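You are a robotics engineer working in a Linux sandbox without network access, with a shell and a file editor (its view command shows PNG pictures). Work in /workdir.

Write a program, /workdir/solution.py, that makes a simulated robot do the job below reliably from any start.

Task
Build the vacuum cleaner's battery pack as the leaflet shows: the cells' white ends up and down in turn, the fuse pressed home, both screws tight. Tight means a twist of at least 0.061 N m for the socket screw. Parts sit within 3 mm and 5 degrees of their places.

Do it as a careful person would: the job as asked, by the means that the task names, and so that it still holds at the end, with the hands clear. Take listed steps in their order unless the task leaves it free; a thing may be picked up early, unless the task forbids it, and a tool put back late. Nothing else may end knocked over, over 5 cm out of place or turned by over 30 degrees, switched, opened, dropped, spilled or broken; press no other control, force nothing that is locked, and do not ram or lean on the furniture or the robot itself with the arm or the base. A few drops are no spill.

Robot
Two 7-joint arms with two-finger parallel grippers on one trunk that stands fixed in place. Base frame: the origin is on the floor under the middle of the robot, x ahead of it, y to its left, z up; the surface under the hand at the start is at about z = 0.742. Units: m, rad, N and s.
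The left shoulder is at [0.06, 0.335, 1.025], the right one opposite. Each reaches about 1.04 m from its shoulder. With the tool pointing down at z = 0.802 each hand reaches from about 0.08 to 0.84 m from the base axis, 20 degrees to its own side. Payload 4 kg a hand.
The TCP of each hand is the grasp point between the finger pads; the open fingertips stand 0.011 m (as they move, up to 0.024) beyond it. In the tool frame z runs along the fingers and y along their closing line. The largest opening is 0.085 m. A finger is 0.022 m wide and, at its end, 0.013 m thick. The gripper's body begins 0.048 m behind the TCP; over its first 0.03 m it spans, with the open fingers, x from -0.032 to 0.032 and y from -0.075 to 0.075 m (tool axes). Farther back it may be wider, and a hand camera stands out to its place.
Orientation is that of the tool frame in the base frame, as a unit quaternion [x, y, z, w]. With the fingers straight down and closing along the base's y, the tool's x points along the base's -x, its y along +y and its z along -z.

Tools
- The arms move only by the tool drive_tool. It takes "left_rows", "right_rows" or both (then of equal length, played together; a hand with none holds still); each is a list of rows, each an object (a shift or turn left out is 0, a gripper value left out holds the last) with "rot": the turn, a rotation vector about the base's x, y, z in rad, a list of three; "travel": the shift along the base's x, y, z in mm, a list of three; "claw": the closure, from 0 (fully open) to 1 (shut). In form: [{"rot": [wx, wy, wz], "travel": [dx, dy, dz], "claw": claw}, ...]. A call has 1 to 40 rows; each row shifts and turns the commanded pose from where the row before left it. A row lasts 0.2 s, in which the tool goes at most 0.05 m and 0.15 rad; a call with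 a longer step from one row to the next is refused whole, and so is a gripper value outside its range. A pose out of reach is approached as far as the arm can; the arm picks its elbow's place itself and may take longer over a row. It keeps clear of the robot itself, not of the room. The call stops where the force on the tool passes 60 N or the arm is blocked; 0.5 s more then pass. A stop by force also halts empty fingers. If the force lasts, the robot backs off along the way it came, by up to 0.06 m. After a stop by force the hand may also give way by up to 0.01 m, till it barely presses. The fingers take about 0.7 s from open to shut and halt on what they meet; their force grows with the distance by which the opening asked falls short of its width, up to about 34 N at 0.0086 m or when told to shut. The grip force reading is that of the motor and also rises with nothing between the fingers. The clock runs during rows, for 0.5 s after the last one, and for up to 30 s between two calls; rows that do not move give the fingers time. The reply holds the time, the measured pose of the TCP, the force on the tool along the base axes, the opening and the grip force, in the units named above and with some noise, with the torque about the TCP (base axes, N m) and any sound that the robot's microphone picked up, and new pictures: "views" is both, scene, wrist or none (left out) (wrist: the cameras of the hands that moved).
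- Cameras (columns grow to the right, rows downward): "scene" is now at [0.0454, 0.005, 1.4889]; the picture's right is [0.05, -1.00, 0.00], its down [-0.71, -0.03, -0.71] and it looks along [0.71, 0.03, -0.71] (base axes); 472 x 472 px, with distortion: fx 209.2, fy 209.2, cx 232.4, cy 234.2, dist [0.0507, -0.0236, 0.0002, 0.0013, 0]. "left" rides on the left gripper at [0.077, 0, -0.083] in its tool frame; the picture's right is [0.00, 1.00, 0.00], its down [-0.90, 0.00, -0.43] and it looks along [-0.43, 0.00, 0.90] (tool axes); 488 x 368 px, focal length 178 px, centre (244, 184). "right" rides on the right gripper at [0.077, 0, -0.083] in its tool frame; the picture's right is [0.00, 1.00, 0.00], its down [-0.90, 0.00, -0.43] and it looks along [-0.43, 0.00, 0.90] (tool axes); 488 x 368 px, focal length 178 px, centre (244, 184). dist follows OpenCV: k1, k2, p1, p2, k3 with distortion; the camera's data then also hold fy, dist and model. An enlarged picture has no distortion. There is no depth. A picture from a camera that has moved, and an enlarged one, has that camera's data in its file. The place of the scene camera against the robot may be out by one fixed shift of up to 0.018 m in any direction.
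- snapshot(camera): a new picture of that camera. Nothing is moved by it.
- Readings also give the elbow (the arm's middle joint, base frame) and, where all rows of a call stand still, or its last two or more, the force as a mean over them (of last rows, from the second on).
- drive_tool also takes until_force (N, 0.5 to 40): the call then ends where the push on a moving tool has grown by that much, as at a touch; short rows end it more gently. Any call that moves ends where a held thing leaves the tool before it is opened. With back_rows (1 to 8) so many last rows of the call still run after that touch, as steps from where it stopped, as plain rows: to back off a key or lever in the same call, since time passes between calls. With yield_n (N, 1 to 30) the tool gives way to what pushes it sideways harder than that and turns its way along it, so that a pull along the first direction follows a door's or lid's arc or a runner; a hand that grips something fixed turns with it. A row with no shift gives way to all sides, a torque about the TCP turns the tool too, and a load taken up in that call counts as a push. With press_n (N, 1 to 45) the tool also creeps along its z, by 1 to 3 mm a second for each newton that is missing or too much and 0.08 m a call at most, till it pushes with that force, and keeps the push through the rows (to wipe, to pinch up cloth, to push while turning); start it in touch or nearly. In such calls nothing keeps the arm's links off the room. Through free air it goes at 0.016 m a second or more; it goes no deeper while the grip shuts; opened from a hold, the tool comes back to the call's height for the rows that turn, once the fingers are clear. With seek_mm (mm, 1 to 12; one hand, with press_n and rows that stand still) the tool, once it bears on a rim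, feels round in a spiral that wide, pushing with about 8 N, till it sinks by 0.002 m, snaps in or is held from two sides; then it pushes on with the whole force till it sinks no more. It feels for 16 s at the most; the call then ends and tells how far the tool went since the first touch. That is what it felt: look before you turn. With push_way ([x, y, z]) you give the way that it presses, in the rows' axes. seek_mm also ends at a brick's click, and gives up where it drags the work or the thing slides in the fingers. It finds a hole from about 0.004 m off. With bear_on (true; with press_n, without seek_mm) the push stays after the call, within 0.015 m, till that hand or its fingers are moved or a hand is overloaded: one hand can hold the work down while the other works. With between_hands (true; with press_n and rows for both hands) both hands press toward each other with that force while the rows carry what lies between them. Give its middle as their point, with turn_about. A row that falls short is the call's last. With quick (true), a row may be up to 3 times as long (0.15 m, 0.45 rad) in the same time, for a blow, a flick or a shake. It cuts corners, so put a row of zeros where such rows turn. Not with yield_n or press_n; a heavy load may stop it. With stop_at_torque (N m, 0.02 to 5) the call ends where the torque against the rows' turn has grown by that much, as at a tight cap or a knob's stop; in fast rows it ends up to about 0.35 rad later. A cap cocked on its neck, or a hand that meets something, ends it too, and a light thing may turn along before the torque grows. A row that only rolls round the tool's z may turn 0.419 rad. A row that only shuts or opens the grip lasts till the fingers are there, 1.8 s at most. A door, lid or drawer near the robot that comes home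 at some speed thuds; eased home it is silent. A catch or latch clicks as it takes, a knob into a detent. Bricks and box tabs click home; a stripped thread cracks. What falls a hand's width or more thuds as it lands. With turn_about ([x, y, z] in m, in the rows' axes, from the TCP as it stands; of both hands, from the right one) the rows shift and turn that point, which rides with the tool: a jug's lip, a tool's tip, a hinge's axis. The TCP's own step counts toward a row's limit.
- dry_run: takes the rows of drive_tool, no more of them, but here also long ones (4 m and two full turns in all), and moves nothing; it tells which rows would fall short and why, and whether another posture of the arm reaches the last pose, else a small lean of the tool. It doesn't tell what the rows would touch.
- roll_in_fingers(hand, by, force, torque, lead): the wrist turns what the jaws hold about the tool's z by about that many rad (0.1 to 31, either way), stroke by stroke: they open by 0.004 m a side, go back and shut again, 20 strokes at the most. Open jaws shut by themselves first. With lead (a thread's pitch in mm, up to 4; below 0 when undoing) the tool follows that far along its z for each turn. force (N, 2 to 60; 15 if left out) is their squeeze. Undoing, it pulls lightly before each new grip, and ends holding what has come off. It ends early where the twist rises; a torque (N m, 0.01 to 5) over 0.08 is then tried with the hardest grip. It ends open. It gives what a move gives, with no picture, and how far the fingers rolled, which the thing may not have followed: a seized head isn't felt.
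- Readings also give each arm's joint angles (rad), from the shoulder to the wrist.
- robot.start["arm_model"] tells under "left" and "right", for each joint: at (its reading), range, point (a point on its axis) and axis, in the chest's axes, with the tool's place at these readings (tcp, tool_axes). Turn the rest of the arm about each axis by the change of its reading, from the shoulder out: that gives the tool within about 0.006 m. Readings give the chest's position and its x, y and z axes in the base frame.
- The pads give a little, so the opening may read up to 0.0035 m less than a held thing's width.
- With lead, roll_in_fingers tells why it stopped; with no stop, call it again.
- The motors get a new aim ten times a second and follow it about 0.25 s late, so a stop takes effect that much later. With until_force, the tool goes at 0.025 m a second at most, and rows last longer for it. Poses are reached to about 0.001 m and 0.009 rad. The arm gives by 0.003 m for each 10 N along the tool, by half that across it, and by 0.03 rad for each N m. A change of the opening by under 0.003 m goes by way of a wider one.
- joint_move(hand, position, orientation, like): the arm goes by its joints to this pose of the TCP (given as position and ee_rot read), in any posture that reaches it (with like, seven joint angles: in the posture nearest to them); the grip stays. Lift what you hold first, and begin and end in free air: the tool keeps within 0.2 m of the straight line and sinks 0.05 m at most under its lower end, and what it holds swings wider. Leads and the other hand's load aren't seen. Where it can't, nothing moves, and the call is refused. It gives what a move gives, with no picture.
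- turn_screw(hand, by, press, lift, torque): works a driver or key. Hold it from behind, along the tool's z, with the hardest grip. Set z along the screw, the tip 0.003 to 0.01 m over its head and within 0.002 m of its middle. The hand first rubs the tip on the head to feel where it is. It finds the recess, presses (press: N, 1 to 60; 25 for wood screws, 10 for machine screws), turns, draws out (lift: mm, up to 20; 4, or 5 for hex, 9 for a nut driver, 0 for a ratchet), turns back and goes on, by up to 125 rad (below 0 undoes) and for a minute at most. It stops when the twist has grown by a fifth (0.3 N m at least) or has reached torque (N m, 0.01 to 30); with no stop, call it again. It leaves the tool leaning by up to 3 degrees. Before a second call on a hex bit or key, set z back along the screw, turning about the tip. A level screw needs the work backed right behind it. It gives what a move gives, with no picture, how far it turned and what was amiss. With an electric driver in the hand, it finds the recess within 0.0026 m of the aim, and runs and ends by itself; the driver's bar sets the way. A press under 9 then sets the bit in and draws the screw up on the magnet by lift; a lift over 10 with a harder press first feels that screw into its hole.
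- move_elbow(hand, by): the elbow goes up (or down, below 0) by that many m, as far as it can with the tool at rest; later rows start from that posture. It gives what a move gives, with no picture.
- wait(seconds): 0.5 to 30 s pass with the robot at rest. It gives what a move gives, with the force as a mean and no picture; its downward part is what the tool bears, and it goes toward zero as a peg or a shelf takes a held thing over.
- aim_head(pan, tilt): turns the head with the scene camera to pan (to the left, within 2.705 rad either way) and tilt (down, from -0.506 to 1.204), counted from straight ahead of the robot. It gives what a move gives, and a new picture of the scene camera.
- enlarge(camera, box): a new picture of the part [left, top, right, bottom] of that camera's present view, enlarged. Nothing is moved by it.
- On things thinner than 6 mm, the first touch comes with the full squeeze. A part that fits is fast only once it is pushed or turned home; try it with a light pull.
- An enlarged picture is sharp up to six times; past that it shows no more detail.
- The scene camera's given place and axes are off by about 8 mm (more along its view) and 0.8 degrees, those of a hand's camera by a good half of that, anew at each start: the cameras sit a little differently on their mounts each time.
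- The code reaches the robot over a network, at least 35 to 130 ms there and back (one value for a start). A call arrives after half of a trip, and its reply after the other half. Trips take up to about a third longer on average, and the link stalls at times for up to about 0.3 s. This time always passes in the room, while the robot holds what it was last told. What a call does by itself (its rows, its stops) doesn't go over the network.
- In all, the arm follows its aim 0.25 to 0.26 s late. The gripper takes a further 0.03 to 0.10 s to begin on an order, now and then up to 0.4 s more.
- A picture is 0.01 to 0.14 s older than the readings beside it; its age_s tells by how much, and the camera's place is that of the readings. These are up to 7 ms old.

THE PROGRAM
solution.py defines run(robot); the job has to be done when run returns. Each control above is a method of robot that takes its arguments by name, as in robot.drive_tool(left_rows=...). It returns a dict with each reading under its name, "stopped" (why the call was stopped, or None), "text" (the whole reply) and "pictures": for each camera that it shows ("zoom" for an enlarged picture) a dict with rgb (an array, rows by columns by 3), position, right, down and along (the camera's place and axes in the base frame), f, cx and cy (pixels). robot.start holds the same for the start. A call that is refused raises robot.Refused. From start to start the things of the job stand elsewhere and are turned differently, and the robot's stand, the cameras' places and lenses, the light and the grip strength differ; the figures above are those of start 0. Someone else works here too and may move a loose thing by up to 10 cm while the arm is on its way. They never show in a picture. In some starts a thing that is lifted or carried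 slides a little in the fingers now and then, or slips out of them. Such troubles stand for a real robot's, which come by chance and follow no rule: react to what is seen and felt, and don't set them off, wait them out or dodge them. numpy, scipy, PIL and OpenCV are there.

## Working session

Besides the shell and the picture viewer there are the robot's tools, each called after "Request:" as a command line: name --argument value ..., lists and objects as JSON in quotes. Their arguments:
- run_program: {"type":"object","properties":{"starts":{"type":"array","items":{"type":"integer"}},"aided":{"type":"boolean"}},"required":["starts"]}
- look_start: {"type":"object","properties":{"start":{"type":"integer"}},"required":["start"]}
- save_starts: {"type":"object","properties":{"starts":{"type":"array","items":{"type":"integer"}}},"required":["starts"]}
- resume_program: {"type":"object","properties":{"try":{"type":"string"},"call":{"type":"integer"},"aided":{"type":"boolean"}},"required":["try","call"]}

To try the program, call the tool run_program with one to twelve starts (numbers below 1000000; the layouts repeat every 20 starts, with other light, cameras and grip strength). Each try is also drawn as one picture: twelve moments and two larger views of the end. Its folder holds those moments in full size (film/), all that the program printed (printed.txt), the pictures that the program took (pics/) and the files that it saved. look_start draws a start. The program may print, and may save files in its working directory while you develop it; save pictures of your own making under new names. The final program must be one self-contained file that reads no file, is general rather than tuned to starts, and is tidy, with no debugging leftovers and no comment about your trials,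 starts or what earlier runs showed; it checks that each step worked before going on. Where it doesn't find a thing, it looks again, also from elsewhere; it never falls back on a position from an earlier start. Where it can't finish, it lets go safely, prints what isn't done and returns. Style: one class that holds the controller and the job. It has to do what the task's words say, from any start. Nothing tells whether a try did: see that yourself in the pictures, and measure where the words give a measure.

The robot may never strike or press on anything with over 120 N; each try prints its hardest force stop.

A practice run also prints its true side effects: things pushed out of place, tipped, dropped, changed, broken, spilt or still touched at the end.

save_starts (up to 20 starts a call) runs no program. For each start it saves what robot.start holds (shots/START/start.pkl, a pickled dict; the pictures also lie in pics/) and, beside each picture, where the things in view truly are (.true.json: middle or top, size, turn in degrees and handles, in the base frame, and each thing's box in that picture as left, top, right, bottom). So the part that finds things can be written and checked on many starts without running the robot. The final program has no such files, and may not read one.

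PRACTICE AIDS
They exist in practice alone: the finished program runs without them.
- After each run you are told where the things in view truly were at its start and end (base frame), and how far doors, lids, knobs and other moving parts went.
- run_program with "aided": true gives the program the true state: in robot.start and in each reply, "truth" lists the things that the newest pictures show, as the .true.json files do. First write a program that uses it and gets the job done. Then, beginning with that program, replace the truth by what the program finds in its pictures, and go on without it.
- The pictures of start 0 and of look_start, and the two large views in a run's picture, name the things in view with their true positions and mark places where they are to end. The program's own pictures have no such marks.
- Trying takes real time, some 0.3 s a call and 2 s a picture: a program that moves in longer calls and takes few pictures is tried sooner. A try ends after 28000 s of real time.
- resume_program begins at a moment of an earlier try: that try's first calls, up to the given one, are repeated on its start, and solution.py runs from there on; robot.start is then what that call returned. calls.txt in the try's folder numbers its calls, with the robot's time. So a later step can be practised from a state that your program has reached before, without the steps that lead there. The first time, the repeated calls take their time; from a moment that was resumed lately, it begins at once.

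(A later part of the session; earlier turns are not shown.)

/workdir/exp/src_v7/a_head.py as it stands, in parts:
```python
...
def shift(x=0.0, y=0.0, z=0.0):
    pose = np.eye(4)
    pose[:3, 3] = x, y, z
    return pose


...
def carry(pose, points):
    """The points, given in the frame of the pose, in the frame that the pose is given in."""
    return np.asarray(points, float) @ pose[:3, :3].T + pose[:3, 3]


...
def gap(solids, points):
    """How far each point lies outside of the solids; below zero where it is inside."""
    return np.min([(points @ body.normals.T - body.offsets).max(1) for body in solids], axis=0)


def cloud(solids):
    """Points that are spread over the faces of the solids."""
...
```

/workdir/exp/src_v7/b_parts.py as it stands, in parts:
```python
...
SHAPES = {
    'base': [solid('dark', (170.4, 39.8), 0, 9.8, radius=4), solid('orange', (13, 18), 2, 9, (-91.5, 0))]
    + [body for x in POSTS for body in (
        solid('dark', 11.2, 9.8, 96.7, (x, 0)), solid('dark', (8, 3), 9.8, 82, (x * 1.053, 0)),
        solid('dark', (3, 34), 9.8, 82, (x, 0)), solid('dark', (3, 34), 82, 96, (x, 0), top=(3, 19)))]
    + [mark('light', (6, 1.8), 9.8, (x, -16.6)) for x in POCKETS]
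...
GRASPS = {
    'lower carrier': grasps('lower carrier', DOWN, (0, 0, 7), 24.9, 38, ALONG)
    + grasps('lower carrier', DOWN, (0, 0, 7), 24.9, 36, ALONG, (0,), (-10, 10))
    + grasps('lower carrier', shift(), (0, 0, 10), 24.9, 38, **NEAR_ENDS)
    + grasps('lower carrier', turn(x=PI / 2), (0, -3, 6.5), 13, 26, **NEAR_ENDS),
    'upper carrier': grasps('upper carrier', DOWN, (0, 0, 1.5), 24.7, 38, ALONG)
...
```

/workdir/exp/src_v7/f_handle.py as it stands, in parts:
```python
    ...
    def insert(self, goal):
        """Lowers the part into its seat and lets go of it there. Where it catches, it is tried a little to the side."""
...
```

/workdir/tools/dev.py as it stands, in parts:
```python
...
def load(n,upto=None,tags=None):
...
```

```bash
cd /workdir; cat src/e_plan* src/f_handle*
```

```text
    # ---- planning ----

    def chart_clutter(self, views):
        """Maps the fixtures on the mat as low things, and all that stands behind the mat as a steep slope."""
        maps = [self.from_above(view, cv2.blur(view.paints['mat'], (3, 3)), self.area, 4) for view in views]
        mat = cv2.morphologyEx(np.uint8(np.max(maps, axis=0) > 0.5), cv2.MORPH_OPEN, np.ones((3, 3)))
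        loose = [body for name in self.loose() for body in placed(SHAPES[kind(name)], self.places[name])]
        mat |= cv2.dilate(np.uint8(self.heights(loose) > 0), np.ones((9, 9)))
        behind = np.maximum.accumulate(cv2.morphologyEx(mat, cv2.MORPH_OPEN, np.ones((11, 11)))[::-1])[::-1] == 0
        behind[:len(behind) * 3 // 5] = False
        self.clutter = np.maximum(9.0 * (mat == 0), np.minimum(behind.cumsum(0) * MAP_PITCH * 2.5, 270))

    def loose(self):
        """The things that can be picked up and are not yet in the pack."""
        return [name for name in self.places if kind(name) in GRASPS and ('install', name) not in self.done]

    def cells_of_map(self, points):
        cells = np.rint((points[:, :2] - self.area[0]) / MAP_PITCH).astype(np.int32)
        return cells.clip(0, np.rint((self.area[1] - self.area[0]) / MAP_PITCH).astype(np.int32) - 1)

    def heights(self, solids):
        """A map of how high the solids stand."""
        heights = np.zeros(np.rint((self.area[1] - self.area[0]) / MAP_PITCH).astype(int), np.float32)
        for body in sorted(solids, key=lambda body: body.corners[:, 2].max()):
            footprint = cv2.convexHull(self.cells_of_map(body.corners)[:, ::-1].copy())
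            cv2.fillConvexPoly(heights, footprint, body.corners[:, 2].max())
        return heights

    def relief(self, *but):
        """Maps of the heights of everything but these things, each with a wider margin than the last."""
        heights = np.maximum(self.clutter, self.heights(self.surroundings(*but)))
        discs = [cv2.getStructuringElement(cv2.MORPH_ELLIPSE, (size, size)) for size in (1, 3, 5, 11)]
        return np.array([cv2.dilate(heights, disc) for disc in discs])

    def crowding(self, relief, points):
        """A cost for points that are inside of something or close to it."""
        rows, columns = self.cells_of_map(points).T
        return (relief[:, rows, columns] - points[:, 2]).max(1).clip(0, 5) @ [30, 5, 1.2, 0.3]

    def options(self, name, poses, rise, relief, picking=False):
        """For each hand and grasp that can hold a part at one of the poses, the cheapest of these."""
        best = {}
        for pose, (index, grasp) in itertools.product(poses, enumerate(GRASPS[kind(name)])):
            tool = pose @ (grasp.entry if picking else grasp.pose)
            turning_a_screw = name == 'driver' and pose[2, 3] > 100
            strains = {hand: max(self.strain(hand, tool), self.strain(hand, shift(z=rise) @ tool)) for hand in HANDS}
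            if tool[2, 2] > (-0.99 if turning_a_screw else -0.3) or min(strains.values()) == math.inf:
                continue
            shared = grasp.cost + 5 * (1 + tool[2, 2]) + self.crowding(relief, carry(tool, grasp.points))
            if picking:
                shared += self.crowding(relief, carry(tool, LINE_OF_SIGHT)) / 20
            for hand, strain in strains.items():
                crossing = max(0, SIDE[hand] * (self.places['base'][1, 3] - tool[1, 3])) / 40
                cost = shared + strain + crossing - SIDE[hand] * tool[1, 0] / 2 + 8 * self.failures[name, hand, index]
                if cost < getattr(best.get((hand, index)), 'cost', math.inf):
                    best[hand, index] = SimpleNamespace(cost=cost, hand=hand, index=index, grasp=grasp, pose=pose,
                                                        twist=self.wrist_angles(hand, tool)[1])
        return list(best.values())

    def meeting(self, pick, put):
        """Where a part is passed from hand to hand, with both hands leaning alike, and the cost of that."""
        left, right = (option.grasp for option in sorted((pick, put), key=lambda option: option.hand))
        across = unit(right.pose[:3, 2] - left.pose[:3, 2])
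        ahead = unit(np.cross(across, 0.01 * left.pose[:3, 0] - left.pose[:3, 2] - right.pose[:3, 2]))
        pose = shift()
        pose[:3, :3] = ahead, across, np.cross(ahead, across)
        middle = carry(pose, (left.pose[:3, 3] + right.pose[:3, 3]) / 2)
        lowest = min(carry(pose @ grasp.pose, grasp.points)[:, 2].min() for grasp in (left, right))
        pose = shift(*self.places['base'][:2, 3] + [75, 0] - middle[:2], 178 - lowest) @ pose
        cost = penalty(gap(left.solids, carry(inv(left.pose) @ right.pose, right.points)).min(), 8, 0.5)
        for option in (pick, put):
            tool = pose @ option.grasp.pose
            cost += self.strain(option.hand, tool) + abs(self.wrist_angles(option.hand, tool)[1] - option.twist) / 2
        return pose, cost

    def plan(self, name, goals, rise, without=None):
        """The cheapest way to bring a part to one of the goals, with one hand or from one hand to the other."""
        relief = self.relief(name, without, *[other for other in self.loose() if kind(other) == kind(name) == 'cell'])
        if self.load:
            picks, covered = [self.load.option], -self.load.option.cost
        else:
            picks = self.options(name, [self.places[name]], 30, relief, picking=True)
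            body = carry(self.places[name], cloud(SHAPES[kind(name)]))
            body[:, 2] = max(body[:, 2].max(), 9)
            covered = self.crowding(relief, body)
        best = SimpleNamespace(cost=math.inf)
        pairs = [(covered + pick.cost + put.cost + 25 * (pick.hand != put.hand), pick, put)
                 for pick, put in itertools.product(picks, self.options(name, goals, rise, relief))
                 if pick.hand != put.hand or pick.index == put.index]
        for cost, pick, put in sorted(pairs, key=lambda pair: pair[0])[:400]:
            if cost < best.cost:
                meeting, extra = None, abs(pick.twist - put.twist) / 2
                if pick.hand != put.hand:
                    meeting, extra = self.meeting(pick, put)
                if cost + extra < best.cost:
                    best = SimpleNamespace(cost=cost + extra, pick=pick, put=put, meeting=meeting)
        return best

    def free_places(self, name):
        """Poses on the mat at which a part would be out of the way."""
        shape = kind(name)
        things = np.uint8(self.heights(self.surroundings(name)) > 0)
        taken = np.uint8(self.clutter > 0) | cv2.dilate(things, np.ones((31, 31)))
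        room = cv2.distanceTransform(np.pad(1 - taken, 1), cv2.DIST_L2, 5)[1:-1, 1:-1]
        spots = np.mgrid[-80:231:15, -200:381:15].reshape(2, -1).T + self.places['base'][:2, 3]
        if self.load:
            hand = self.load.hand
            spots = spots[[self.strain(hand, self.hand_at(hand, [*spot, 60])) < 3 for spot in spots]]
        rest = nearest_rest(shape, self.load.option.pose if self.load else self.places[name])
        found = []
        for way in ways(8):
            body = carry(way @ rest, cloud(SHAPES[shape]))[::7, :2]
            rooms = np.array([room[tuple(self.cells_of_map(body + spot).T)].min() for spot in spots])
            for _ in range(3):
                found.append((rooms.max(), shift(*spots[rooms.argmax()]) @ way @ rest))
                rooms[norm(spots - spots[rooms.argmax()], axis=1) < 70] = 0
        return [pose for _, pose in sorted(found, key=lambda entry: -entry[0])[:12]]

    # ---- handling parts ----

    def grip(self, name, option):
        """Closes a hand on a part, which becomes the load."""
        hand, grasp = option.hand, option.grasp
        self.set_opening(hand, 0)
        if not self.holds(hand, grasp):
            raise Setback(f'the {hand} hand closed on {self.opening(hand):.0f} mm, which is not the {name}')
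        self.load = SimpleNamespace(name=name, hand=hand, grasp=grasp, option=option, pose=inv(grasp.pose))

    def carried(self):
        """The pose of the load."""
        return self.pose(self.load.hand) @ self.load.pose

    def let_go(self, hand, opening):
        """Opens a hand and draws it back from what it held."""
        self.set_opening(hand, opening)
        self.move(hand, self.within_reach(hand, self.pose(hand) @ shift(z=-50)), step=20)

    def hover_distance(self, name, grasp):
        """How far a hand has to draw back from a grasp for its fingertips to be clear of the part."""
        return 38 - extent(name, inv(grasp.pose))[:, 2].min()

    def pick(self, name, option):
        """Checks from close by that a part is where it is expected, and takes it."""
        hand, grasp = option.hand, option.grasp
        self.stand_by(OTHER[hand], self.places[name][:2, 3])
        hover = self.within_reach(hand, self.places[name] @ grasp.entry @ shift(z=-self.hover_distance(name, grasp)))
        self.travel(hand, self.within_reach(hand, shift(z=max(0, 115 - hover[2, 3])) @ hover), opening=grasp.opening)
        if hover[2, 3] < 115 and self.feel(hand, hover, force=12):
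            raise Setback(f'something is in the way to the {name}')
        shape, expected = kind(name), self.places[name]
        views = self.look([hand], extent(name, expected))
        yaws, slack = ((0, 0.26, -0.26), LEANING) if name == 'driver' else ((0,), LEVEL)
        fits = [self.fit(shape, expected @ turn(z=yaw), views, self.surroundings(name), slack) for yaw in yaws]
        pose, quality = max(fits, key=lambda result: result[1])
        if quality < (FAIR_FIT + 0.05 if shape in ('cell', 'driver') else GOOD_FIT):
            raise Setback(f'the {name} is not where it was')
        self.places[name] = pose
        self.first_places.setdefault(name, pose)
        hover = pose @ grasp.entry @ shift(z=12 - self.hover_distance(name, grasp))
        self.move(hand, hover, step=15)
        self.settle(hand, hover)
        self.feel(hand, pose @ grasp.entry)
        if norm(step_between(self.pose(hand), pose @ grasp.entry)[0]) > 4:
            raise Setback(f'the fingers do not get around the {name}')
        self.settle(hand, pose @ grasp.entry, 0.6)
        self.grip(name, option)
        del self.places[name]
        self.move(hand, self.within_reach(hand, shift(z=45) @ self.pose(hand)), step=12)

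    def measure_hold(self, least=FAIR_FIT):
        """Sees with both cameras how the part lies in the fingers, and gives these views."""
        load, shape = self.load, kind(self.load.name)
        body = extent(shape, self.carried())
        views = self.look(HANDS, np.vstack([body, body - [0, 0, 12]]))
        tool = views[HANDS.index(load.hand)].tool
        pivot = tool @ shift(z=tip_length(load.grasp.width) - 5)
        starts = [tool @ shift(x, 0, z) @ load.pose for x, z in SLIDES]
        slack = [3, 0.3, 6, 0.02, 0.03 if shape == 'screw' else 0.1, 0.2 if shape == 'driver' else 0.02]
        pose, quality = self.best_fit(shape, starts, views, self.surroundings(), slack, pivot, 6)
        if quality < least:
            raise Setback(f'the {load.name} does not lie in the fingers as it should')
        load.pose = inv(tool) @ pose
        return views

    def hand_over(self, meeting, option):
        """Passes the part to the other hand, which takes it with another grasp."""
        load, taker, grasp = self.load, option.hand, option.grasp
        self.stand_by(taker)
        self.travel(load.hand, meeting @ load.grasp.pose)
        self.travel(taker, self.within_reach(taker, meeting @ grasp.pose @ shift(z=-120)), opening=grasp.opening)
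        hover = shift(z=-self.hover_distance(load.name, grasp) - 25)
        self.move(taker, meeting @ grasp.pose @ hover, step=25)
        self.measure_hold()
        goal = self.carried() @ grasp.pose
        self.move(taker, goal @ hover @ shift(z=33), step=15)
        self.settle(taker, goal @ hover @ shift(z=33), 0.7)
        if self.feel(taker, goal):
            raise Setback(f'the {taker} hand does not get around the {load.name}')
        self.settle(taker, goal, 0.6)
        self.grip(load.name, option)
        self.let_go(load.hand, load.grasp.opening + 10)

    def fetch(self, name, goals, rise=30, tidy=2):
        """Gets a part into a hand that can take it to one of the goals, and gives that goal.

        Where that is awkward, the part itself or one that is in its way is first laid down elsewhere.
        """
        plan = self.plan(name, goals, rise)
        if tidy and not self.load and plan.cost > 50:
            costs = {other: self.plan(name, goals, rise, other).cost + 25
                     for other in BULKY if other in self.loose() and other != name}
            if name != 'driver' or self.places[name][2, 2] < 0.5:
                costs[name] = self.plan(name, self.free_places(name), 30).cost + 62
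            if costs and min(costs.values()) < plan.cost:
                self.set_aside(min(costs, key=costs.get))
                return self.fetch(name, goals, rise, tidy - 1)
        if plan.cost == math.inf:
            raise Setback(f'there is no way to handle the {name}')
        self.tried = name, plan.pick.hand, plan.pick.index
        if not self.load:
            self.pick(name, plan.pick)
        if plan.meeting is not None:
            self.hand_over(plan.meeting, plan.put)
        return plan.put.pose

    def bring_over(self, goal, height):
        """Measures the hold beside the goal, and brings the part over the goal with its lowest point at a height."""
        load = self.load
        at_pack = abs(goal[1, 3] - self.places['base'][1, 3]) < 100
        self.stand_by(OTHER[load.hand], None if at_pack else goal[:2, 3])
        over = at_height(load.name, goal, height)
        self.travel(load.hand, self.within_reach(load.hand, shift(STAGE) @ over @ inv(load.pose)))
        self.measure_hold(GOOD_FIT if load.name in ('upper carrier', 'board') else FAIR_FIT)
        self.move(load.hand, self.within_reach(load.hand, over @ inv(load.pose)), step=30)

    def height_over(self, goal):
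        """How far the part in the hand is above a goal."""
        return self.carried()[2, 3] - goal[2, 3]

    def insert(self, goal):
        """Lowers the part into its seat and lets go of it there. Where it catches, it is tried a little to the side."""
        load = self.load
        entry, force, seek = FITTING[kind(load.name)][:3]
        for nudge in NUDGES:
            if not any(nudge):
                self.bring_over(goal, 120)
            tool = goal @ shift(*nudge) @ inv(load.pose)
            if not self.feel(load.hand, shift(z=entry + 3) @ tool):
                self.settle(load.hand, shift(z=entry + 3) @ tool)
                if entry < 20 or not self.feel(load.hand, shift(z=6) @ tool, force):
                    self.feel(load.hand, shift(z=-3) @ tool, force, step=2)
                self.bear(load.hand, force)
                if seek and entry - 4 < self.height_over(goal) < entry + 3:
                    self.bear(load.hand, force + 1, seek_mm=seek)
                    self.bear(load.hand, force)
            if self.height_over(goal) < 2.5:
                self.release(goal)
                return
            self.move(load.hand, shift(z=max(3, entry + 3 - self.height_over(goal))) @ self.pose(load.hand), step=10)
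        raise Setback(f'the {load.name} does not go into its place')

    def release(self, pose):
        load, self.load = self.load, None
        self.places[load.name] = pose
        self.let_go(load.hand, load.grasp.opening)

    def set_aside(self, name):
        """Lays a part down on a free spot of the mat."""
        goal = self.fetch(name, self.free_places(name), tidy=0)
        hand = self.load.hand
        self.stand_by(OTHER[hand], goal[:2, 3])
        self.travel(hand, self.within_reach(hand, shift(z=35) @ goal @ inv(self.load.pose)))
        self.feel(hand, shift(z=-12) @ goal @ inv(self.load.pose), force=5, step=3)
        self.release(goal)

    def press(self, hand, point, force):
        """Presses on a point with shut fingers; gives how far above it they were held up."""
        pose = self.pose(hand)
        spot = self.within_reach(hand, self.upright(pose, point + [0, 0, tip_length(0)]))
        self.move(hand, shift(*spot[:3, 3] - pose[:3, 3] + [0, 0, 22]) @ pose, shift(z=22) @ spot, step=20)
        self.set_opening(hand, 0)
        self.feel(hand, shift(z=-6 - force / 3) @ spot, force, step=3)
        self.bear(hand, force)
        height = self.pose(hand)[2, 3] - spot[2, 3]
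        self.move(hand, shift(z=25) @ spot, step=20)
        return height
```

```bash
cd /workdir; cat src/g_job*; cat tools/z_dev.py
```

```text
    # ---- the job ----

    def seat(self, name):
        """The pose that a part has in the finished pack."""
        shape = kind(name)
        if shape == 'cell':
            number = int(name[-1])
            upright = shift(z=2) if number % 2 else shift(z=67) @ turn(x=PI)
            return self.places['lower carrier'] @ shift(POCKETS[number - 1]) @ upright
        if shape == 'upper carrier':
            strays = [carry(self.places[cell], [0, 0, 32.5]) - carry(self.seat(cell), [0, 0, 32.5]) for cell in CELLS]
            return shift(*np.mean(strays, axis=0)[:2]) @ self.places['lower carrier'] @ shift(z=60.4)
        if shape == 'screw':
            return self.places['hood'] @ shift(POSTS[SCREWS.index(name)], 0, 81)
        below, place = {'lower carrier': ('base', shift(z=4)), 'board': ('upper carrier', shift(z=10.3)),
                        'fuse': ('board', shift(FUSE_SLOT, 0, 2)), 'hood': ('base', shift(z=10))}[shape]
        return self.places[below] @ place

    def install(self, name):
        """Puts a part into the pack and checks by touch or by sight that it sits there."""
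        shape, seat = kind(name), self.seat(name)
        entry, _, _, point, force = FITTING[shape]
        goal = self.fetch(name, [seat @ way for way in ways(PLACINGS.get(shape, 1))], max(entry + 5, 30))
        hand = self.load.hand
        self.insert(goal)
        self.places[name] = shift(z=-3 * (shape == 'screw')) @ seat
        if point and all(abs(self.press(hand, carry(seat, point), share * force)) > 2 for share in (1, 1.5)):
            raise Setback(f'the {name} does not sit at its height')
        self.done.add(('install', name))
        self.check_pack(hand)
        if ('install', name) not in self.done:
            raise Setback(f'the {name} is not to be seen in its place')

    def check_pack(self, hand):
        """Looks at the newest kind of parts in the pack and notes their exact places, or that they are still to do."""
        names = [name for name in PARTS if ('install', name) in self.done]
        names = [name for name in names if kind(name) == kind(names[-1])]
        body = np.vstack([extent(name, self.places[name]) for name in names])
        pose = self.pose(hand)
        spot = self.upright(pose, [body[:, 0].mean() - STAGE, body[:, 1].mean(), max(body[:, 2].max(), 70) + 85])
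        self.move(hand, self.within_reach(hand, shift(z=max(0, spot[2, 3] - pose[2, 3])) @ pose),
                  self.within_reach(hand, spot), opening=60)
        views = self.look(HANDS, body)
        for name in names:
            pose, quality = self.fit(kind(name), self.places[name], views, self.surroundings(name), IN_PACK, span=3)
            if quality > GOOD_FIT:
                self.places[name] = pose
            elif name in CELLS + SCREWS and ('tighten', name) not in self.done:
                self.done.remove(('install', name))

    def spin(self, angle, **options):
        """Turns the screwdriver anticlockwise about its shaft; tells whether it was stopped on the way."""
        tool, axis = self.pose(self.load.hand), shift(*self.carried()[:2, 3])
        steps = np.linspace(0, angle, 2 + int(abs(angle) / 0.44))[1:]
        return bool(self.move(self.load.hand, *[axis @ turn(z=step) @ inv(axis) @ tool for step in steps], **options))

    def stroke(self, angle):
        """Bears on the screw and turns it clockwise; tells whether the twist has risen."""
        return self.spin(-angle, press_n=SCREW_PRESS, push_way=[0, 0, -1], stop_at_torque=TWIST)

    def aim(self, name, nudge, height):
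        """Looks at the bit and a screw, and holds the screwdriver upright at a height over the middle of its head."""
        views = self.measure_hold()
        driver = self.carried()
        others = self.surroundings(name) + placed(SHAPES['driver'], driver)
        screw, quality = self.fit('screw', self.places[name], views, others, IN_HOLE, span=2)
        if quality > FAIR_FIT:
            self.places[name] = screw
        goal = shift(*self.places[name][:2, 3] + nudge, height) @ heading(driver)
        self.settle(self.load.hand, goal @ inv(self.load.pose), 0.3)

    def bit_height(self, name):
        """How high the bit is while it bears on a screw; raises a setback where it is down beside the head."""
        if self.carried()[2, 3] < HOOD_TOP + 0.7:
            self.measure_hold()
        if self.carried()[2, 3] < HOOD_TOP + 0.7:
            raise Setback(f'the bit does not meet the {name}')
        return self.carried()[2, 3]

    def draw_out(self, height):
        """Takes the strain off the bit, so that it does not bind in the recess, and lifts it to a height."""
        hand = self.load.hand
        self.feel(hand, shift(z=-3) @ self.pose(hand), force=2)
        self.spin(0.05)
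        self.settle(hand, shift(z=height - self.carried()[2, 3]) @ self.pose(hand))

    def tighten(self, name):
        """Turns a screw in, stroke by stroke, till its head is down, the twist rises twice and the bit is free."""
        height = HOOD_TOP + 14
        over_head = shift(*self.places[name][:2, 3], height)
        self.bring_over(self.fetch('driver', [over_head @ way for way in ways(8)], 3), height + 12)
        hand = self.load.hand
        for nudge in [(0, 0)] * 8 + NUDGES:
            self.spin(2.9 - self.roll(hand), quick=True)
            self.aim(name, nudge, height)
            self.bear(hand, SCREW_PRESS)
            self.bit_height(name)
            tight = self.stroke(5 * PI / 3) and self.roll(hand) > -1.9 and self.stroke(0.55)
            height = self.bit_height(name) + 4.5
            self.draw_out(height)
            if tight and height < HOOD_TOP + 9 and not self.spin(-0.5, stop_at_torque=TWIST):
                self.move(hand, shift(z=20) @ self.pose(hand), step=10)
                return
        raise Setback(f'the {name} does not get tight')

    def stow(self, name):
        """Puts the screwdriver back into its stand, turned as it was."""
        if self.load or norm(step_between(self.places[name], self.places['stand'])[0]) > 15:
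            self.locate('stand')
            home = shift(*self.places['stand'][:2, 3]) @ heading(self.first_places[name]) @ RESTING[name][0]
            self.insert(self.fetch(name, [home], 45))

    def free_hands(self):
        """Draws the hands back from where they are, and puts down what they hold."""
        load = self.load
        for hand in HANDS:
            if not load or load.hand != hand:
                squeezing = self.readings[hand + '_finger_force'] > 8
                self.let_go(hand, min(FULL_OPENING, self.opening(hand) + 8 * squeezing))
        if load:
            self.move(load.hand, self.within_reach(load.hand, self.raised(load.hand, self.pose(load.hand))), step=20)
            (self.stow if load.name == 'driver' else self.set_aside)(load.name)

    def recover(self):
        """After a setback: frees the hands, finds the part again that was being handled, and looks at the pack."""
        self.free_hands()
        if self.tried:
            name = self.tried[0]
            self.failures[self.tried] += 1
            if name in self.loose():
                self.locate(name, [self.seat(name)] if name in PARTS else [])
            if ('install', PARTS[0]) in self.done:
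                self.stand_by('left')
                above = self.hand_at('right', self.places['base'][:3, 3] + [0, 0, 220])
                self.travel('right', self.within_reach('right', above))
                self.check_pack('right')

    def withdraw(self):
        """Takes both hands clear of the work. A load that could not be put down properly is lowered till it rests."""
        if self.load:
            hand = self.load.hand
            self.feel(hand, shift(z=-self.pose(hand)[2, 3]) @ self.pose(hand), force=5)
            self.release(self.carried())
        for hand in HANDS:
            self.stand_by(hand)

    @staticmethod
    def attempt(action, *arguments):
        """Tells whether an action went through, and prints the trouble where it did not."""
        try:
            action(*arguments)
        except Exception as trouble:
            print(f'Setback in {" ".join([action.__name__, *arguments])}: {trouble}')
            return False
        return True

    def run(self):
        """Takes the steps in their order. A step that fails is begun anew, a few times over."""
        setbacks, going_well = Counter(), True
        while (to_do := [step for step in STEPS if step not in self.done]) and setbacks[to_do[0]] < TRIES:
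            action, name = step = to_do[0]
            going_well = (going_well or self.attempt(self.recover)) and self.attempt(getattr(self, action), name)
            if going_well:
                self.done.add(step)
            else:
                setbacks[step] += 1
        self.attempt(self.free_hands)
        self.attempt(self.withdraw)
        print('Not done: ' + ', '.join(map(' '.join, to_do)) if to_do else 'The battery pack is built.')


def run(robot):
    BatteryPackJob(robot).run()


# ======== development only ========
import pickle, time, sys, traceback
np.set_printoptions(precision=1, suppress=True, linewidth=200)
TRUE_NAMES={'lower carrier':'lower cell carrier','upper carrier':'upper cell carrier','board':'protection board','hood':'pack hood','base':'pack base','fuse':'pack fuse','screw':'socket screw','driver':'hex screwdriver','cell':'pack cell'}
class Done(BaseException): pass
class Dev(BatteryPackJob):
    def __init__(s, robot):
        super().__init__(robot); s.n=0; s.armed=None; s.rng=np.random.default_rng(); s.f=open('log.txt','w'); s.pics=[]; s.fits=[]; s.truth=[]; s.t0=time.time(); s.opts={}; exec(OPTS,s.opts)
        if 'variants' in s.opts:
            import os
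            for i in range(99):
                try: os.close(os.open(f'/workdir/tmp/lock{i}',os.O_CREAT|os.O_EXCL)); break
                except FileExistsError: pass
            s.opts.update(s.opts['variants'][i%len(s.opts['variants'])]); s.note('VARIANT',i)
        globals()['TRIES']=s.opts.get('tries',3); s.to_drop=list(s.opts.get('drop',[]))
    def note(s,*a):
        print(f'[{s.n} t={s.readings["time_s"]:.0f} r={time.time()-s.t0:.0f}]',*[round(float(x),2) if isinstance(x,float) else x for x in a],file=s.f,flush=True)
    def send(s,control,**kw):
        s.n+=1; L=s.load
        if s.armed is not None and L and control=='drive_tool' and L.hand+'_rows' in kw and 'press_n' not in kw:
            rows=kw[L.hand+'_rows']
            if len(rows)>s.armed:
                k=s.armed; s.armed=None; rows=rows[:k+3]; rows[k]=dict(rows[k],claw=max(0.,1-(L.grasp.width+7)/FULL_OPENING))
                s.readings.update(s.robot.drive_tool(**{L.hand+'_rows':rows})); s.note('DROP',L.name,s.carried()[:3,3])
                control,kw='wait',dict(seconds=2)
            else: s.armed-=len(rows)
        try: r=super().send(control,**kw)
        except Exception as e: s.note('  EXC',control,sys._getframe(1).f_code.co_name,e); raise
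        if 'truth' in r and control=='enlarge':
            t=r['truth']; s.truth+=t['things'] if isinstance(t,dict) else t
        if control=='wait': s.truth=[]
        if control=='turn_screw': s.note('  TURN',r.get('turned'),r['stopped'],r[kw['hand']+'_torque'],r[kw['hand']+'_contact_force'],r[kw['hand']+'_joint angles'][6])
        lines=[l for l in r['text'].split('\n') if not any(l.startswith(k+':') for k in s.readings) and l.strip() and not l.startswith(('chest','head','truth','left_','right_'))]
        if control!='enlarge' and (lines or r['stopped']) and 'as was asked' not in (r['stopped'] or '') and 'amount asked' not in (r['stopped'] or '') or 'heard' in r['text'] or 'sound' in r['text']: s.note('  TEXT',control,r['stopped'],' | '.join(lines)[:400])
        return r
    def develop(s,hand,picture):
        v=super().develop(hand,picture); v.id=len(s.pics)
        s.pics.append(dict(hand=hand,picture=dict(picture,rgb=cv2.imencode('.png',picture['rgb'])[1]),readings={k:x for k,x in s.readings.items() if k not in('pictures','text','truth','arm_model')},errors={h:list(e) for h,e in s.reading_errors.items()}))
        return v
    def versus(s,shape,pose):
        c=carry(pose,corners(SHAPES[shape])); m=(c.min(0)+c.max(0))/2
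        T=[x for x in s.truth if x['name']==TRUE_NAMES.get(shape)]
        if not T: return ''
        x=min(T,key=lambda x:norm(np.array(x['centre'])*1000-s.origin-m)); l=corners(SHAPES[shape]); m=carry(pose,(l.min(0)+l.max(0))/2)
        return f"err {m-(np.array(x['centre'])*1000-s.origin)} foot {c[:,2].min()-x['foot_top_z'][0]*1000+742:.1f} tilt {np.degrees(np.arccos(np.clip(pose[2,2],-1,1))):.1f}/{x['tilt']}"
    def fit(s,shape,pose,views,others,slack,pivot=None,span=8.0):
        P,q=super().fit(shape,pose,views,others,slack,pivot,span); who=sys._getframe(1).f_code.co_name
        if who in('best_fit','<listcomp>'): who=sys._getframe(2).f_code.co_name
        if who not in('find','rated'):
            ref=pivot if pivot is not None else shift(*carry(pose,SHAPES[shape][0].corners.mean(0))); D=inv(ref)@P@inv(pose)@ref
            s.note('  fit',len(s.fits),who,shape,f'q={q:.2f}','d',D[:3,3],np.degrees(Rotation.from_matrix(D[:3,:3]).as_rotvec()),s.versus(shape,P))
            s.fits.append(dict(who=who,shape=shape,pose=pose,views=[v.id for v in views],places=dict(s.places),slack=slack,pivot=pivot,span=span,result=P,q=q,truth=list(s.truth),mounts=dict(s.mounts)))
        return P,q
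    def find(s,name,views,area,*a):
        r=super().find(name,views,area,*a); s.note('  find',name,[round(float(q),2) for _,q in r[:4]],r[0][0][:3,3],s.versus(kind(name),r[0][0]) if len(views)==2 else ''); return r
    def plan(s,name,*a,**k):
        p=super().plan(name,*a,**k)
        s.note('  plan',name,p.cost,*([p.pick.hand,p.pick.index,p.put.hand,p.put.index] if p.cost<1e9 else []),a[2:]); return p
    def feel(s,hand,goal,force=8,step=5):
        r=super().feel(hand,goal,force,step); d=step_between(goal,s.pose(hand))[0]
        if r or step<4: s.note('  feel',sys._getframe(1).f_code.co_name,r,d,s.readings[hand+'_contact_force'])
        return r
    def height_over(s,goal):
        h=super().height_over(goal)
        if h!=getattr(s,'lasth',0): s.note('  over',h,s.readings[s.load.hand+'_contact_force'])
        s.lasth=h; return h
    def set_aside(s,name): s.note('ASIDE',name); return super().set_aside(name)
    def recover(s):
        s.note('RECOVER',s.tried)
        try: return super().recover()
        except Exception as e:
            s.note('SETBACK(recover)',e)
            if not isinstance(e,Setback): traceback.print_exc(file=s.f)
            raise
    def step(s,action,name):
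        if name in s.opts.get('skip',[]) or action in s.opts.get('skip',[]): return
        s.note('STEP',action,name)
        try:
            if action=='install' and name in s.opts.get('dry',[]):
                seat=s.places['base']@shift(z=64); s.bring_over(s.fetch(name,[seat@w for w in ways(PLACINGS.get(kind(name),1))]),120); s.set_aside(name)
            else: getattr(BatteryPackJob,action)(s,name)
        except Exception as e:
            s.note('SETBACK',e)
            if not isinstance(e,Setback): traceback.print_exc(file=s.f)
            raise
        finally: s.save()
        if (action,name)==s.opts.get('last'): raise Done
    def survey(s,name): s.step('survey',name)
    def install(s,name): s.step('install',name)
    def tighten(s,name): s.step('tighten',name)
    def stow(s,name): s.step('stow',name)
    def press(s,hand,point,force):
        h=super().press(hand,point,force); s.note('  press',h); return h
    def grip(s,name,option):
        try: super().grip(name,option)
        finally: s.note('  grip',name,option.hand,option.index,s.opening(option.hand),s.readings[option.hand+'_contact_force'])
        if name in s.to_drop: s.to_drop.remove(name); s.armed=int(s.rng.integers(*s.opts.get('rows',(6,26))))
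    def find_fallen(s,name,views,area,hints):
        t=time.time(); P,q=BatteryPackJob.find_fallen(s,name,views,area,hints)
        s.note('  fallen',len(s.fits),name,f'q={q:.2f}',P[:3,3],P[2,:3]*10,s.versus(kind(name),P),f'{time.time()-t:.0f}s')
        s.fits.append(dict(who='fallen',shape=kind(name),name=name,pose=P,area=area,hints=hints,views=[v.id for v in views],places=dict(s.places),result=P,q=q,truth=list(s.truth),mounts=dict(s.mounts)))
        return P,q
    def dry(s,name):
        if name=='driver':
            s.bring_over(s.fetch(name,[shift(*carry(s.places['base'],[75,0,113]))@w for w in ways(8)],3),125); s.armed=None; return BatteryPackJob.stow(s,name)
        height={'hood':10,'lower carrier':4,'fuse':77,'screw':91,'cell':6}.get(kind(name),64)
        seat=s.places['base']@shift(z=height)
        if name in CELLS[3:]: seat=seat@shift(z=65)@turn(x=PI)
        s.bring_over(s.fetch(name,[seat@w for w in ways(PLACINGS.get(kind(name),1))],93 if name=='hood' else 30),120); s.armed=None
        if kind(name)=='cell': s.insert_in_tray(name)
        else: s.set_aside(name)
    def insert_in_tray(s,name): s.set_aside(name)
    def cycles(s):
        well=True
        for name in s.opts['cycle']:
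            if time.time()-s.t0>s.opts['limit']: break
            if name=='+none': continue
            if name.startswith('+'): s.attempt(s.install,name[1:]); s.done.add(('install',name[1:])); continue
            if s.load: s.attempt(s.withdraw)
            s.to_drop=[name]; s.note('CYCLE',name); well=True; s.tried=None; s.failures.clear()
            for k in range(4):
                try:
                    if not well: s.recover()
                    s.dry(name); well=True; break
                except Exception as e:
                    well=False; s.armed=None; s.note('SETBACK',e)
                    if not isinstance(e,Setback): traceback.print_exc(file=s.f)
                    if 'nowhere' in str(e) or time.time()-s.t0>s.opts['limit']+400: break
            s.note('RESULT',name,'ok' if well else 'FAILED',k,'undropped' if s.to_drop else ''); s.save()
            if not well:
                s.attempt(s.free_hands); s.opts['cycle'][:]=[n if n!=name else '+none' for n in s.opts['cycle']]
    def state(s,tag):
        h=s.load.hand; s.note('  S',tag,'tip',s.carried()[:3,3]-np.r_[s.head,0],f'roll {s.roll(h):.2f}',s.readings[h+'_contact_force'],s.readings[h+'_torque'][2])
    def aim(s,name,nudge,height):
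        super().aim(name,nudge,height); s.head=s.places[name][:2,3]; x=''
        for e in s.truth:
            c=np.array(e['centre'])*1000-s.origin
            if e['name']=='socket screw' and norm(c[:2]-s.head)<20: x=f" screw {c[:2]-s.head} top {e['foot_top_z'][1]*1000-742:.0f} est {s.places[name][2,3]+21:.1f}"+x
            if e['name']=='pack hood': x+=f" hood {e['foot_top_z'][1]*1000-742:.0f}/{e['tilt']}"
        s.state('aim'+x)
    def stroke(s,angle):
        if angle>1: s.state('down')
        r=super().stroke(angle); s.state(f'stroke {r}'); return r
    def draw_out(s,height): super().draw_out(height); s.state('out')
    def save(s): pickle.dump(dict(pics=s.pics,fits=s.fits,hues=s.hues,places=s.places,clutter=getattr(s,'clutter',None)),open('log.pkl','wb'))
def run(robot):
    j=Dev(robot)
    try:
        if 'cycle' in j.opts: j.survey('work area'); j.cycles(); raise Done
        j.run()
        while j.opts.get('persist') and (left:=[x for x in STEPS if x not in j.done]): j.note('GIVEN UP',left[0]); j.done.add(left[0]); j.tried=None; j.run()
        if 'after' in j.opts: exec(open(j.opts['after']).read(),dict(globals(),j=j))
    except Done: pass
    except Exception: traceback.print_exc(); traceback.print_exc(file=j.f)
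    j.note('END'); j.save(); print('calls',j.n,'pictures',len(j.pics),'sim',j.readings['time_s'],'real',round(time.time()-j.t0))
```

```bash
cd /workdir; ls runs | tail -8; grep -n -A28 "STEP install screw 1" runs/036_start107/log.txt | cut -c1-260 | head -90
```

```text
035_start109
035_start110
035_start114
035_start156
036_start103
036_start107
036_start115
036_start119
192:[541 t=880 r=1391] STEP install screw 1
193-[541 t=880 r=1392]   plan screw 1 9.45 right 40 right 40 ()
194-[546 t=893 r=1404]   fit 92 pick screw q=0.91 d [-0.2  0.1 -0. ] [ 0.   0.  -2.1] err [ 0.  -0.1  0.5] foot -0.0 tilt 0.0/0
195-[552 t=898 r=1410]   feel pick True [0.3 0.  6.4] [0.7, 0.0, 0.8]
196-[552 t=898 r=1410] SETBACK the fingers do not get around the screw 1
197-[552 t=898 r=1410] RECOVER ('screw 1', 'right', 40)
198-[562 t=910 r=1424]   find screw 1 [0.88, 0.89, 0.65] [ 495.3 -116.6   -0. ] err [ 0.3 -0.6  0.5] foot -0.0 tilt 0.0/0
199-[568 t=925 r=1441]   fit 93 recognise screw q=0.87 d [-0.1  0.2 -0. ] [0.  0.  5.2] err [ 0.2 -0.4  0.5] foot -0.0 tilt 0.0/0
200-[574 t=933 r=1451]   fit 94 check_pack hood q=0.93 d [-0.4 -0.5  0.5] [ 0.2  0.1 -0.1] err [-0.5 -1.1 -0.3] foot 0.0 tilt 0.5/0
201:[574 t=933 r=1451] STEP install screw 1
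202-[574 t=933 r=1452]   plan screw 1 10.49 right 1 right 1 ()
203-[578 t=942 r=1460]   fit 95 pick screw q=0.88 d [ 0.  -0.1 -0. ] [-0.   0.   0.3] err [ 0.3 -0.4  0.5] foot -0.0 tilt 0.0/0
204-[584 t=947 r=1469]   feel pick True [1.4 1.2 8.2] [0.3, 0.0, 1.4]
205-[584 t=947 r=1469] SETBACK the fingers do not get around the screw 1
206-[584 t=947 r=1469] RECOVER ('screw 1', 'right', 1)
207-[594 t=957 r=1482]   find screw 1 [0.88, 0.87, 0.7] [ 495.3 -116.4   -0. ] err [ 0.3 -0.4  0.5] foot -0.0 tilt 0.0/0
208-[600 t=972 r=1497]   fit 96 recognise screw q=0.82 d [-0.1  0.1 -0. ] [ 0.  -0.   4.7] err [ 0.2 -0.3  0.5] foot -0.0 tilt 0.0/0
209-[600 t=972 r=1510]   fallen 97 screw 1 q=0.82 [ 495.2 -116.3   -0. ] [ 0.  0. 10.] err [ 0.2 -0.3  0.5] foot -0.0 tilt 0.0/0 13s
210-[606 t=993 r=1529]   fit 98 check_pack hood q=0.95 d [-0.1  0.3  0.2] [0.1 0.1 0. ] err [-0.6 -0.8 -0.1] foot 0.1 tilt 0.6/0
211:[606 t=993 r=1529] STEP install screw 1
212-[606 t=993 r=1530]   plan screw 1 11.52 right 44 right 44 ()
213-[610 t=1003 r=1539]   fit 99 pick screw q=0.94 d [-0.2  0.2 -0. ] [ 0.   0.  -6.5] err [-0.  -0.1  0.5] foot -0.0 tilt 0.0/0
214-[621 t=1013 r=1548]   grip screw 1 right 44 8.1 [-0.1, 0.2, 0.6]
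215-[626 t=1019 r=1559]   fit 100 measure_hold screw q=0.75 d [ 0.1  0.3 -1.8] [ 0.6 -1.5  0.1] err [-0.7  0.1  1.3] foot 1.7 tilt 2.0/1
216-[626 t=1019 r=1559]   fit 101 measure_hold screw q=0.41 d [-0.4 -0.   1.4] [-0.1 -0.2 -0. ] err [ 0.1 -0.8 -7.8] foot -7.4 tilt 0.6/1
217-[626 t=1019 r=1559]   fit 102 measure_hold screw q=0.75 d [-0.   0.2  4.1] [ 0.6 -1.6  0.1] err [-0.7  0.1  1.4] foot 1.8 tilt 2.1/1
218-[626 t=1019 r=1559]   fit 103 measure_hold screw q=0.44 d [-1.   0.1  1.8] [-0.   0.2  0.1] err [ 1.7 -3.9 -1.6] foot -1.2 tilt 0.3/1
219-[626 t=1019 r=1559]   fit 104 measure_hold screw q=0.75 d [ 5.1  0.3 -1.7] [ 0.6 -1.4  0.1] err [-0.7  0.2  1.2] foot 1.6 tilt 2.0/1
220-[626 t=1019 r=1559]   fit 105 measure_hold screw q=0.45 d [-0.4 -0.   1. ] [0.4 0.2 0. ] err [  0.9  -1.7 -14.4] foot -14.0 tilt 0.6/1
221-[626 t=1019 r=1559]   fit 106 measure_hold screw q=0.47 d [-0.8 -0.1 -4.4] [0.6 0.2 0. ] err [  0.9  -1.4 -15.1] foot -14.6 tilt 0.8/1
222-[633 t=1028 r=1577]   feel insert True [-0.8 -0.1  2.7] [0.6, 0.3, 0.8]
223-[634 t=1029 r=1583]   over -0.4 [0.2, 0.7, 3.5]
224-[640 t=1034 r=1596]   fit 107 check_pack screw q=0.87 d [-1.   0.2 -0.4] [-0. -0.  0.] err [-0.1 -0.7 -0.3] foot 0.1 tilt 0.5/0
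225-[640 t=1034 r=1597] STEP install screw 2
226-[640 t=1034 r=1598]   plan screw 2 5.76 right 20 right 20 ()
227-[644 t=1044 r=1607]   fit 108 pick screw q=0.94 d [-0.1  0.  -0. ] [ 0.  -0.   5.2] err [-1.   0.7  0.5] foot -0.0 tilt 0.0/0
228-[647 t=1048 r=1610]   grip screw 2 right 20 7.9 [-1.4, -0.4, 0.5]
229-[652 t=1053 r=1620]   fit 109 measure_hold screw q=0.83 d [-0.1  0.4 -0.2] [-0.1 -1.8 -0. ] err [ 0.3  0.1 -0.1] foot 0.3 tilt 2.2/1
230-[652 t=1053 r=1620]   fit 110 measure_hold screw q=0.49 d [-0.1  0.1  2. ] [-0.8  0.1 -0. ] err [ 0.3 -0.  -8.3] foot -7.9 tilt 1.5/1
231-[652 t=1053 r=1620]   fit 111 measure_hold screw q=0.54 d [-2.5  0.3  2.6] [-0.9  0.9 -0.2] err [0.4 2.3 3.1] foot 3.5 tilt 1.8/1
232-[652 t=1053 r=1620]   fit 112 measure_hold screw q=0.64 d [-0.   0.2  1.5] [-0.4  1.   0.2] err [ 0.4 -5.2 -1.7] foot -1.3 tilt 1.3/1
233-[652 t=1053 r=1620]   fit 113 measure_hold screw q=0.82 d [ 4.8  0.4 -0.1] [-0.1 -2.1 -0. ] err [ 0.3  0.2 -0.1] foot 0.3 tilt 2.5/1
234-[652 t=1053 r=1620]   fit 114 measure_hold screw q=0.38 d [ 2.7  0.2 -1.7] [-0.2  0.3  0.1] err [  0.3  -2.9 -11.6] foot -11.2 tilt 0.9/1
235-[652 t=1053 r=1620]   fit 115 measure_hold screw q=0.30 d [-2.3  0.  -0.7] [ 0.2 -0.5 -0. ] err [  0.5   2.5 -18.6] foot -18.2 tilt 0.9/1
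236-[659 t=1061 r=1632]   feel insert True [0.3 0.2 8.4] [0.4, -0.3, -0.9]
237-[660 t=1062 r=1637]   over 5.36 [0.4, -0.5, 3.2]
238-[661 t=1066 r=1652]   TEXT drive_tool stopped in row 3 (right hand): it sank and bears again, or is held from two sides; the commanded pose is now the measured one 
239-[662 t=1067 r=1659]   over -1.35 [-0.4, -1.4, 4.1]
```

```bash
cd /workdir/tmp; cat > y1.py <<'EOF'
import sys,pickle
sys.path.insert(0,'/workdir/tools')
import numpy as np
src=''.join(open(f'/workdir/src/{f}').read() for f in sorted(__import__('os').listdir('/workdir/src')))
exec(src)
np.set_printoptions(precision=1,suppress=True,linewidth=200)
L=pickle.load(open('/workdir/runs/036_start107/log.pkl','rb'))
for k,idx,short in ((92,40,6.4),(95,1,8.2),(99,44,0)):
    f=L['fits'][k]; P=f['result']; g=GRASPS['screw'][idx]; T=shift(z=short)@P@g.entry
    print(k,idx,'tool',T[:3,3],T[:3,0]*10,T[:3,2]*10)
    for n in ('driver','stand','hood','base'):
        pts=carry(f['places'][n],cloud(SHAPES[n])); loc=carry(inv(T),pts); d=gap(g.solids,loc)
        print('   ',n,f['places'][n][:3,3],round(d.min(),1),loc[d.argmin()])
    print([ (t['name'],t['centre']) for t in f['truth'] if 'driver' in t['name'] or 'stand' in t['name']])
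EOF
OMP_NUM_THREADS=1 timeout 200 python y1.py; ls /workdir/runs/036_start107/ /workdir/runs/036_start107/film | head -40
```

```text
92 40 tool [ 495.  -116.1   40.4] [ 5.3 -8.5 -0. ] [ -0.   0. -10.]
    driver [ 553. -140.    8.] 5.5 [  41.2  -28.7 -105.9]
    stand [ 553. -140.    0.] 11.0 [ 22.  -31.9  32.4]
    hood [445.7 104.3   9.7] 78.3 [-132.3  -44.3  -55.9]
    base [444.9 104.9   0.1] 87.1 [-140.2  -48.2   -1.6]
[('screwdriver stand', [0.553, -0.14, 0.765]), ('hex screwdriver', [0.552, -0.139, 0.823])]
95 1 tool [ 495.3 -116.4   42.2] [ 9.9  1.6 -0. ] [ -0.   0. -10.]
    driver [ 553. -140.    8.] 5.2 [  42.1   26.7 -104.1]
    stand [ 553. -140.    0.] 13.0 [24.  33.6 34.2]
    hood [445.2 103.9  10.2] 32.8 [ -11.8 -140.6  -56.9]
    base [444.9 104.9   0.1] 38.4 [ -26.2 -147.   -54.7]
[('screwdriver stand', [0.553, -0.14, 0.765]), ('hex screwdriver', [0.552, -0.138, 0.823])]
99 44 tool [ 493.7 -112.2   35.5] [ 3.1 -9.3  1.7] [ 0.5 -1.6 -9.8]
    driver [ 553. -140.    8.] 8.3 [ 40.3 -45.8 -40.1]
    stand [ 553. -140.    0.] 7.1 [ 17.  -29.6  30.9]
    hood [444.9 104.2  10.4] 67.8 [-121.8  -11.8  -83.5]
    base [444.9 104.9   0.1] 77.8 [-131.8    0.8  -85.5]
[('screwdriver stand', [0.553, -0.14, 0.765]), ('hex screwdriver', [0.552, -0.138, 0.823])]
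/workdir/runs/036_start107/:
calls.txt
film
film.png
log.pkl
log.txt
pics
printed.txt
solution.py

/workdir/runs/036_start107/film:
00_0s.png
01_54s.png
02_122s.png
03_228s.png
04_283s.png
05_393s.png
06_486s.png
07_669s.png
08_828s.png
09_1159s.png
10_1374s.png
11_1597s.png
```

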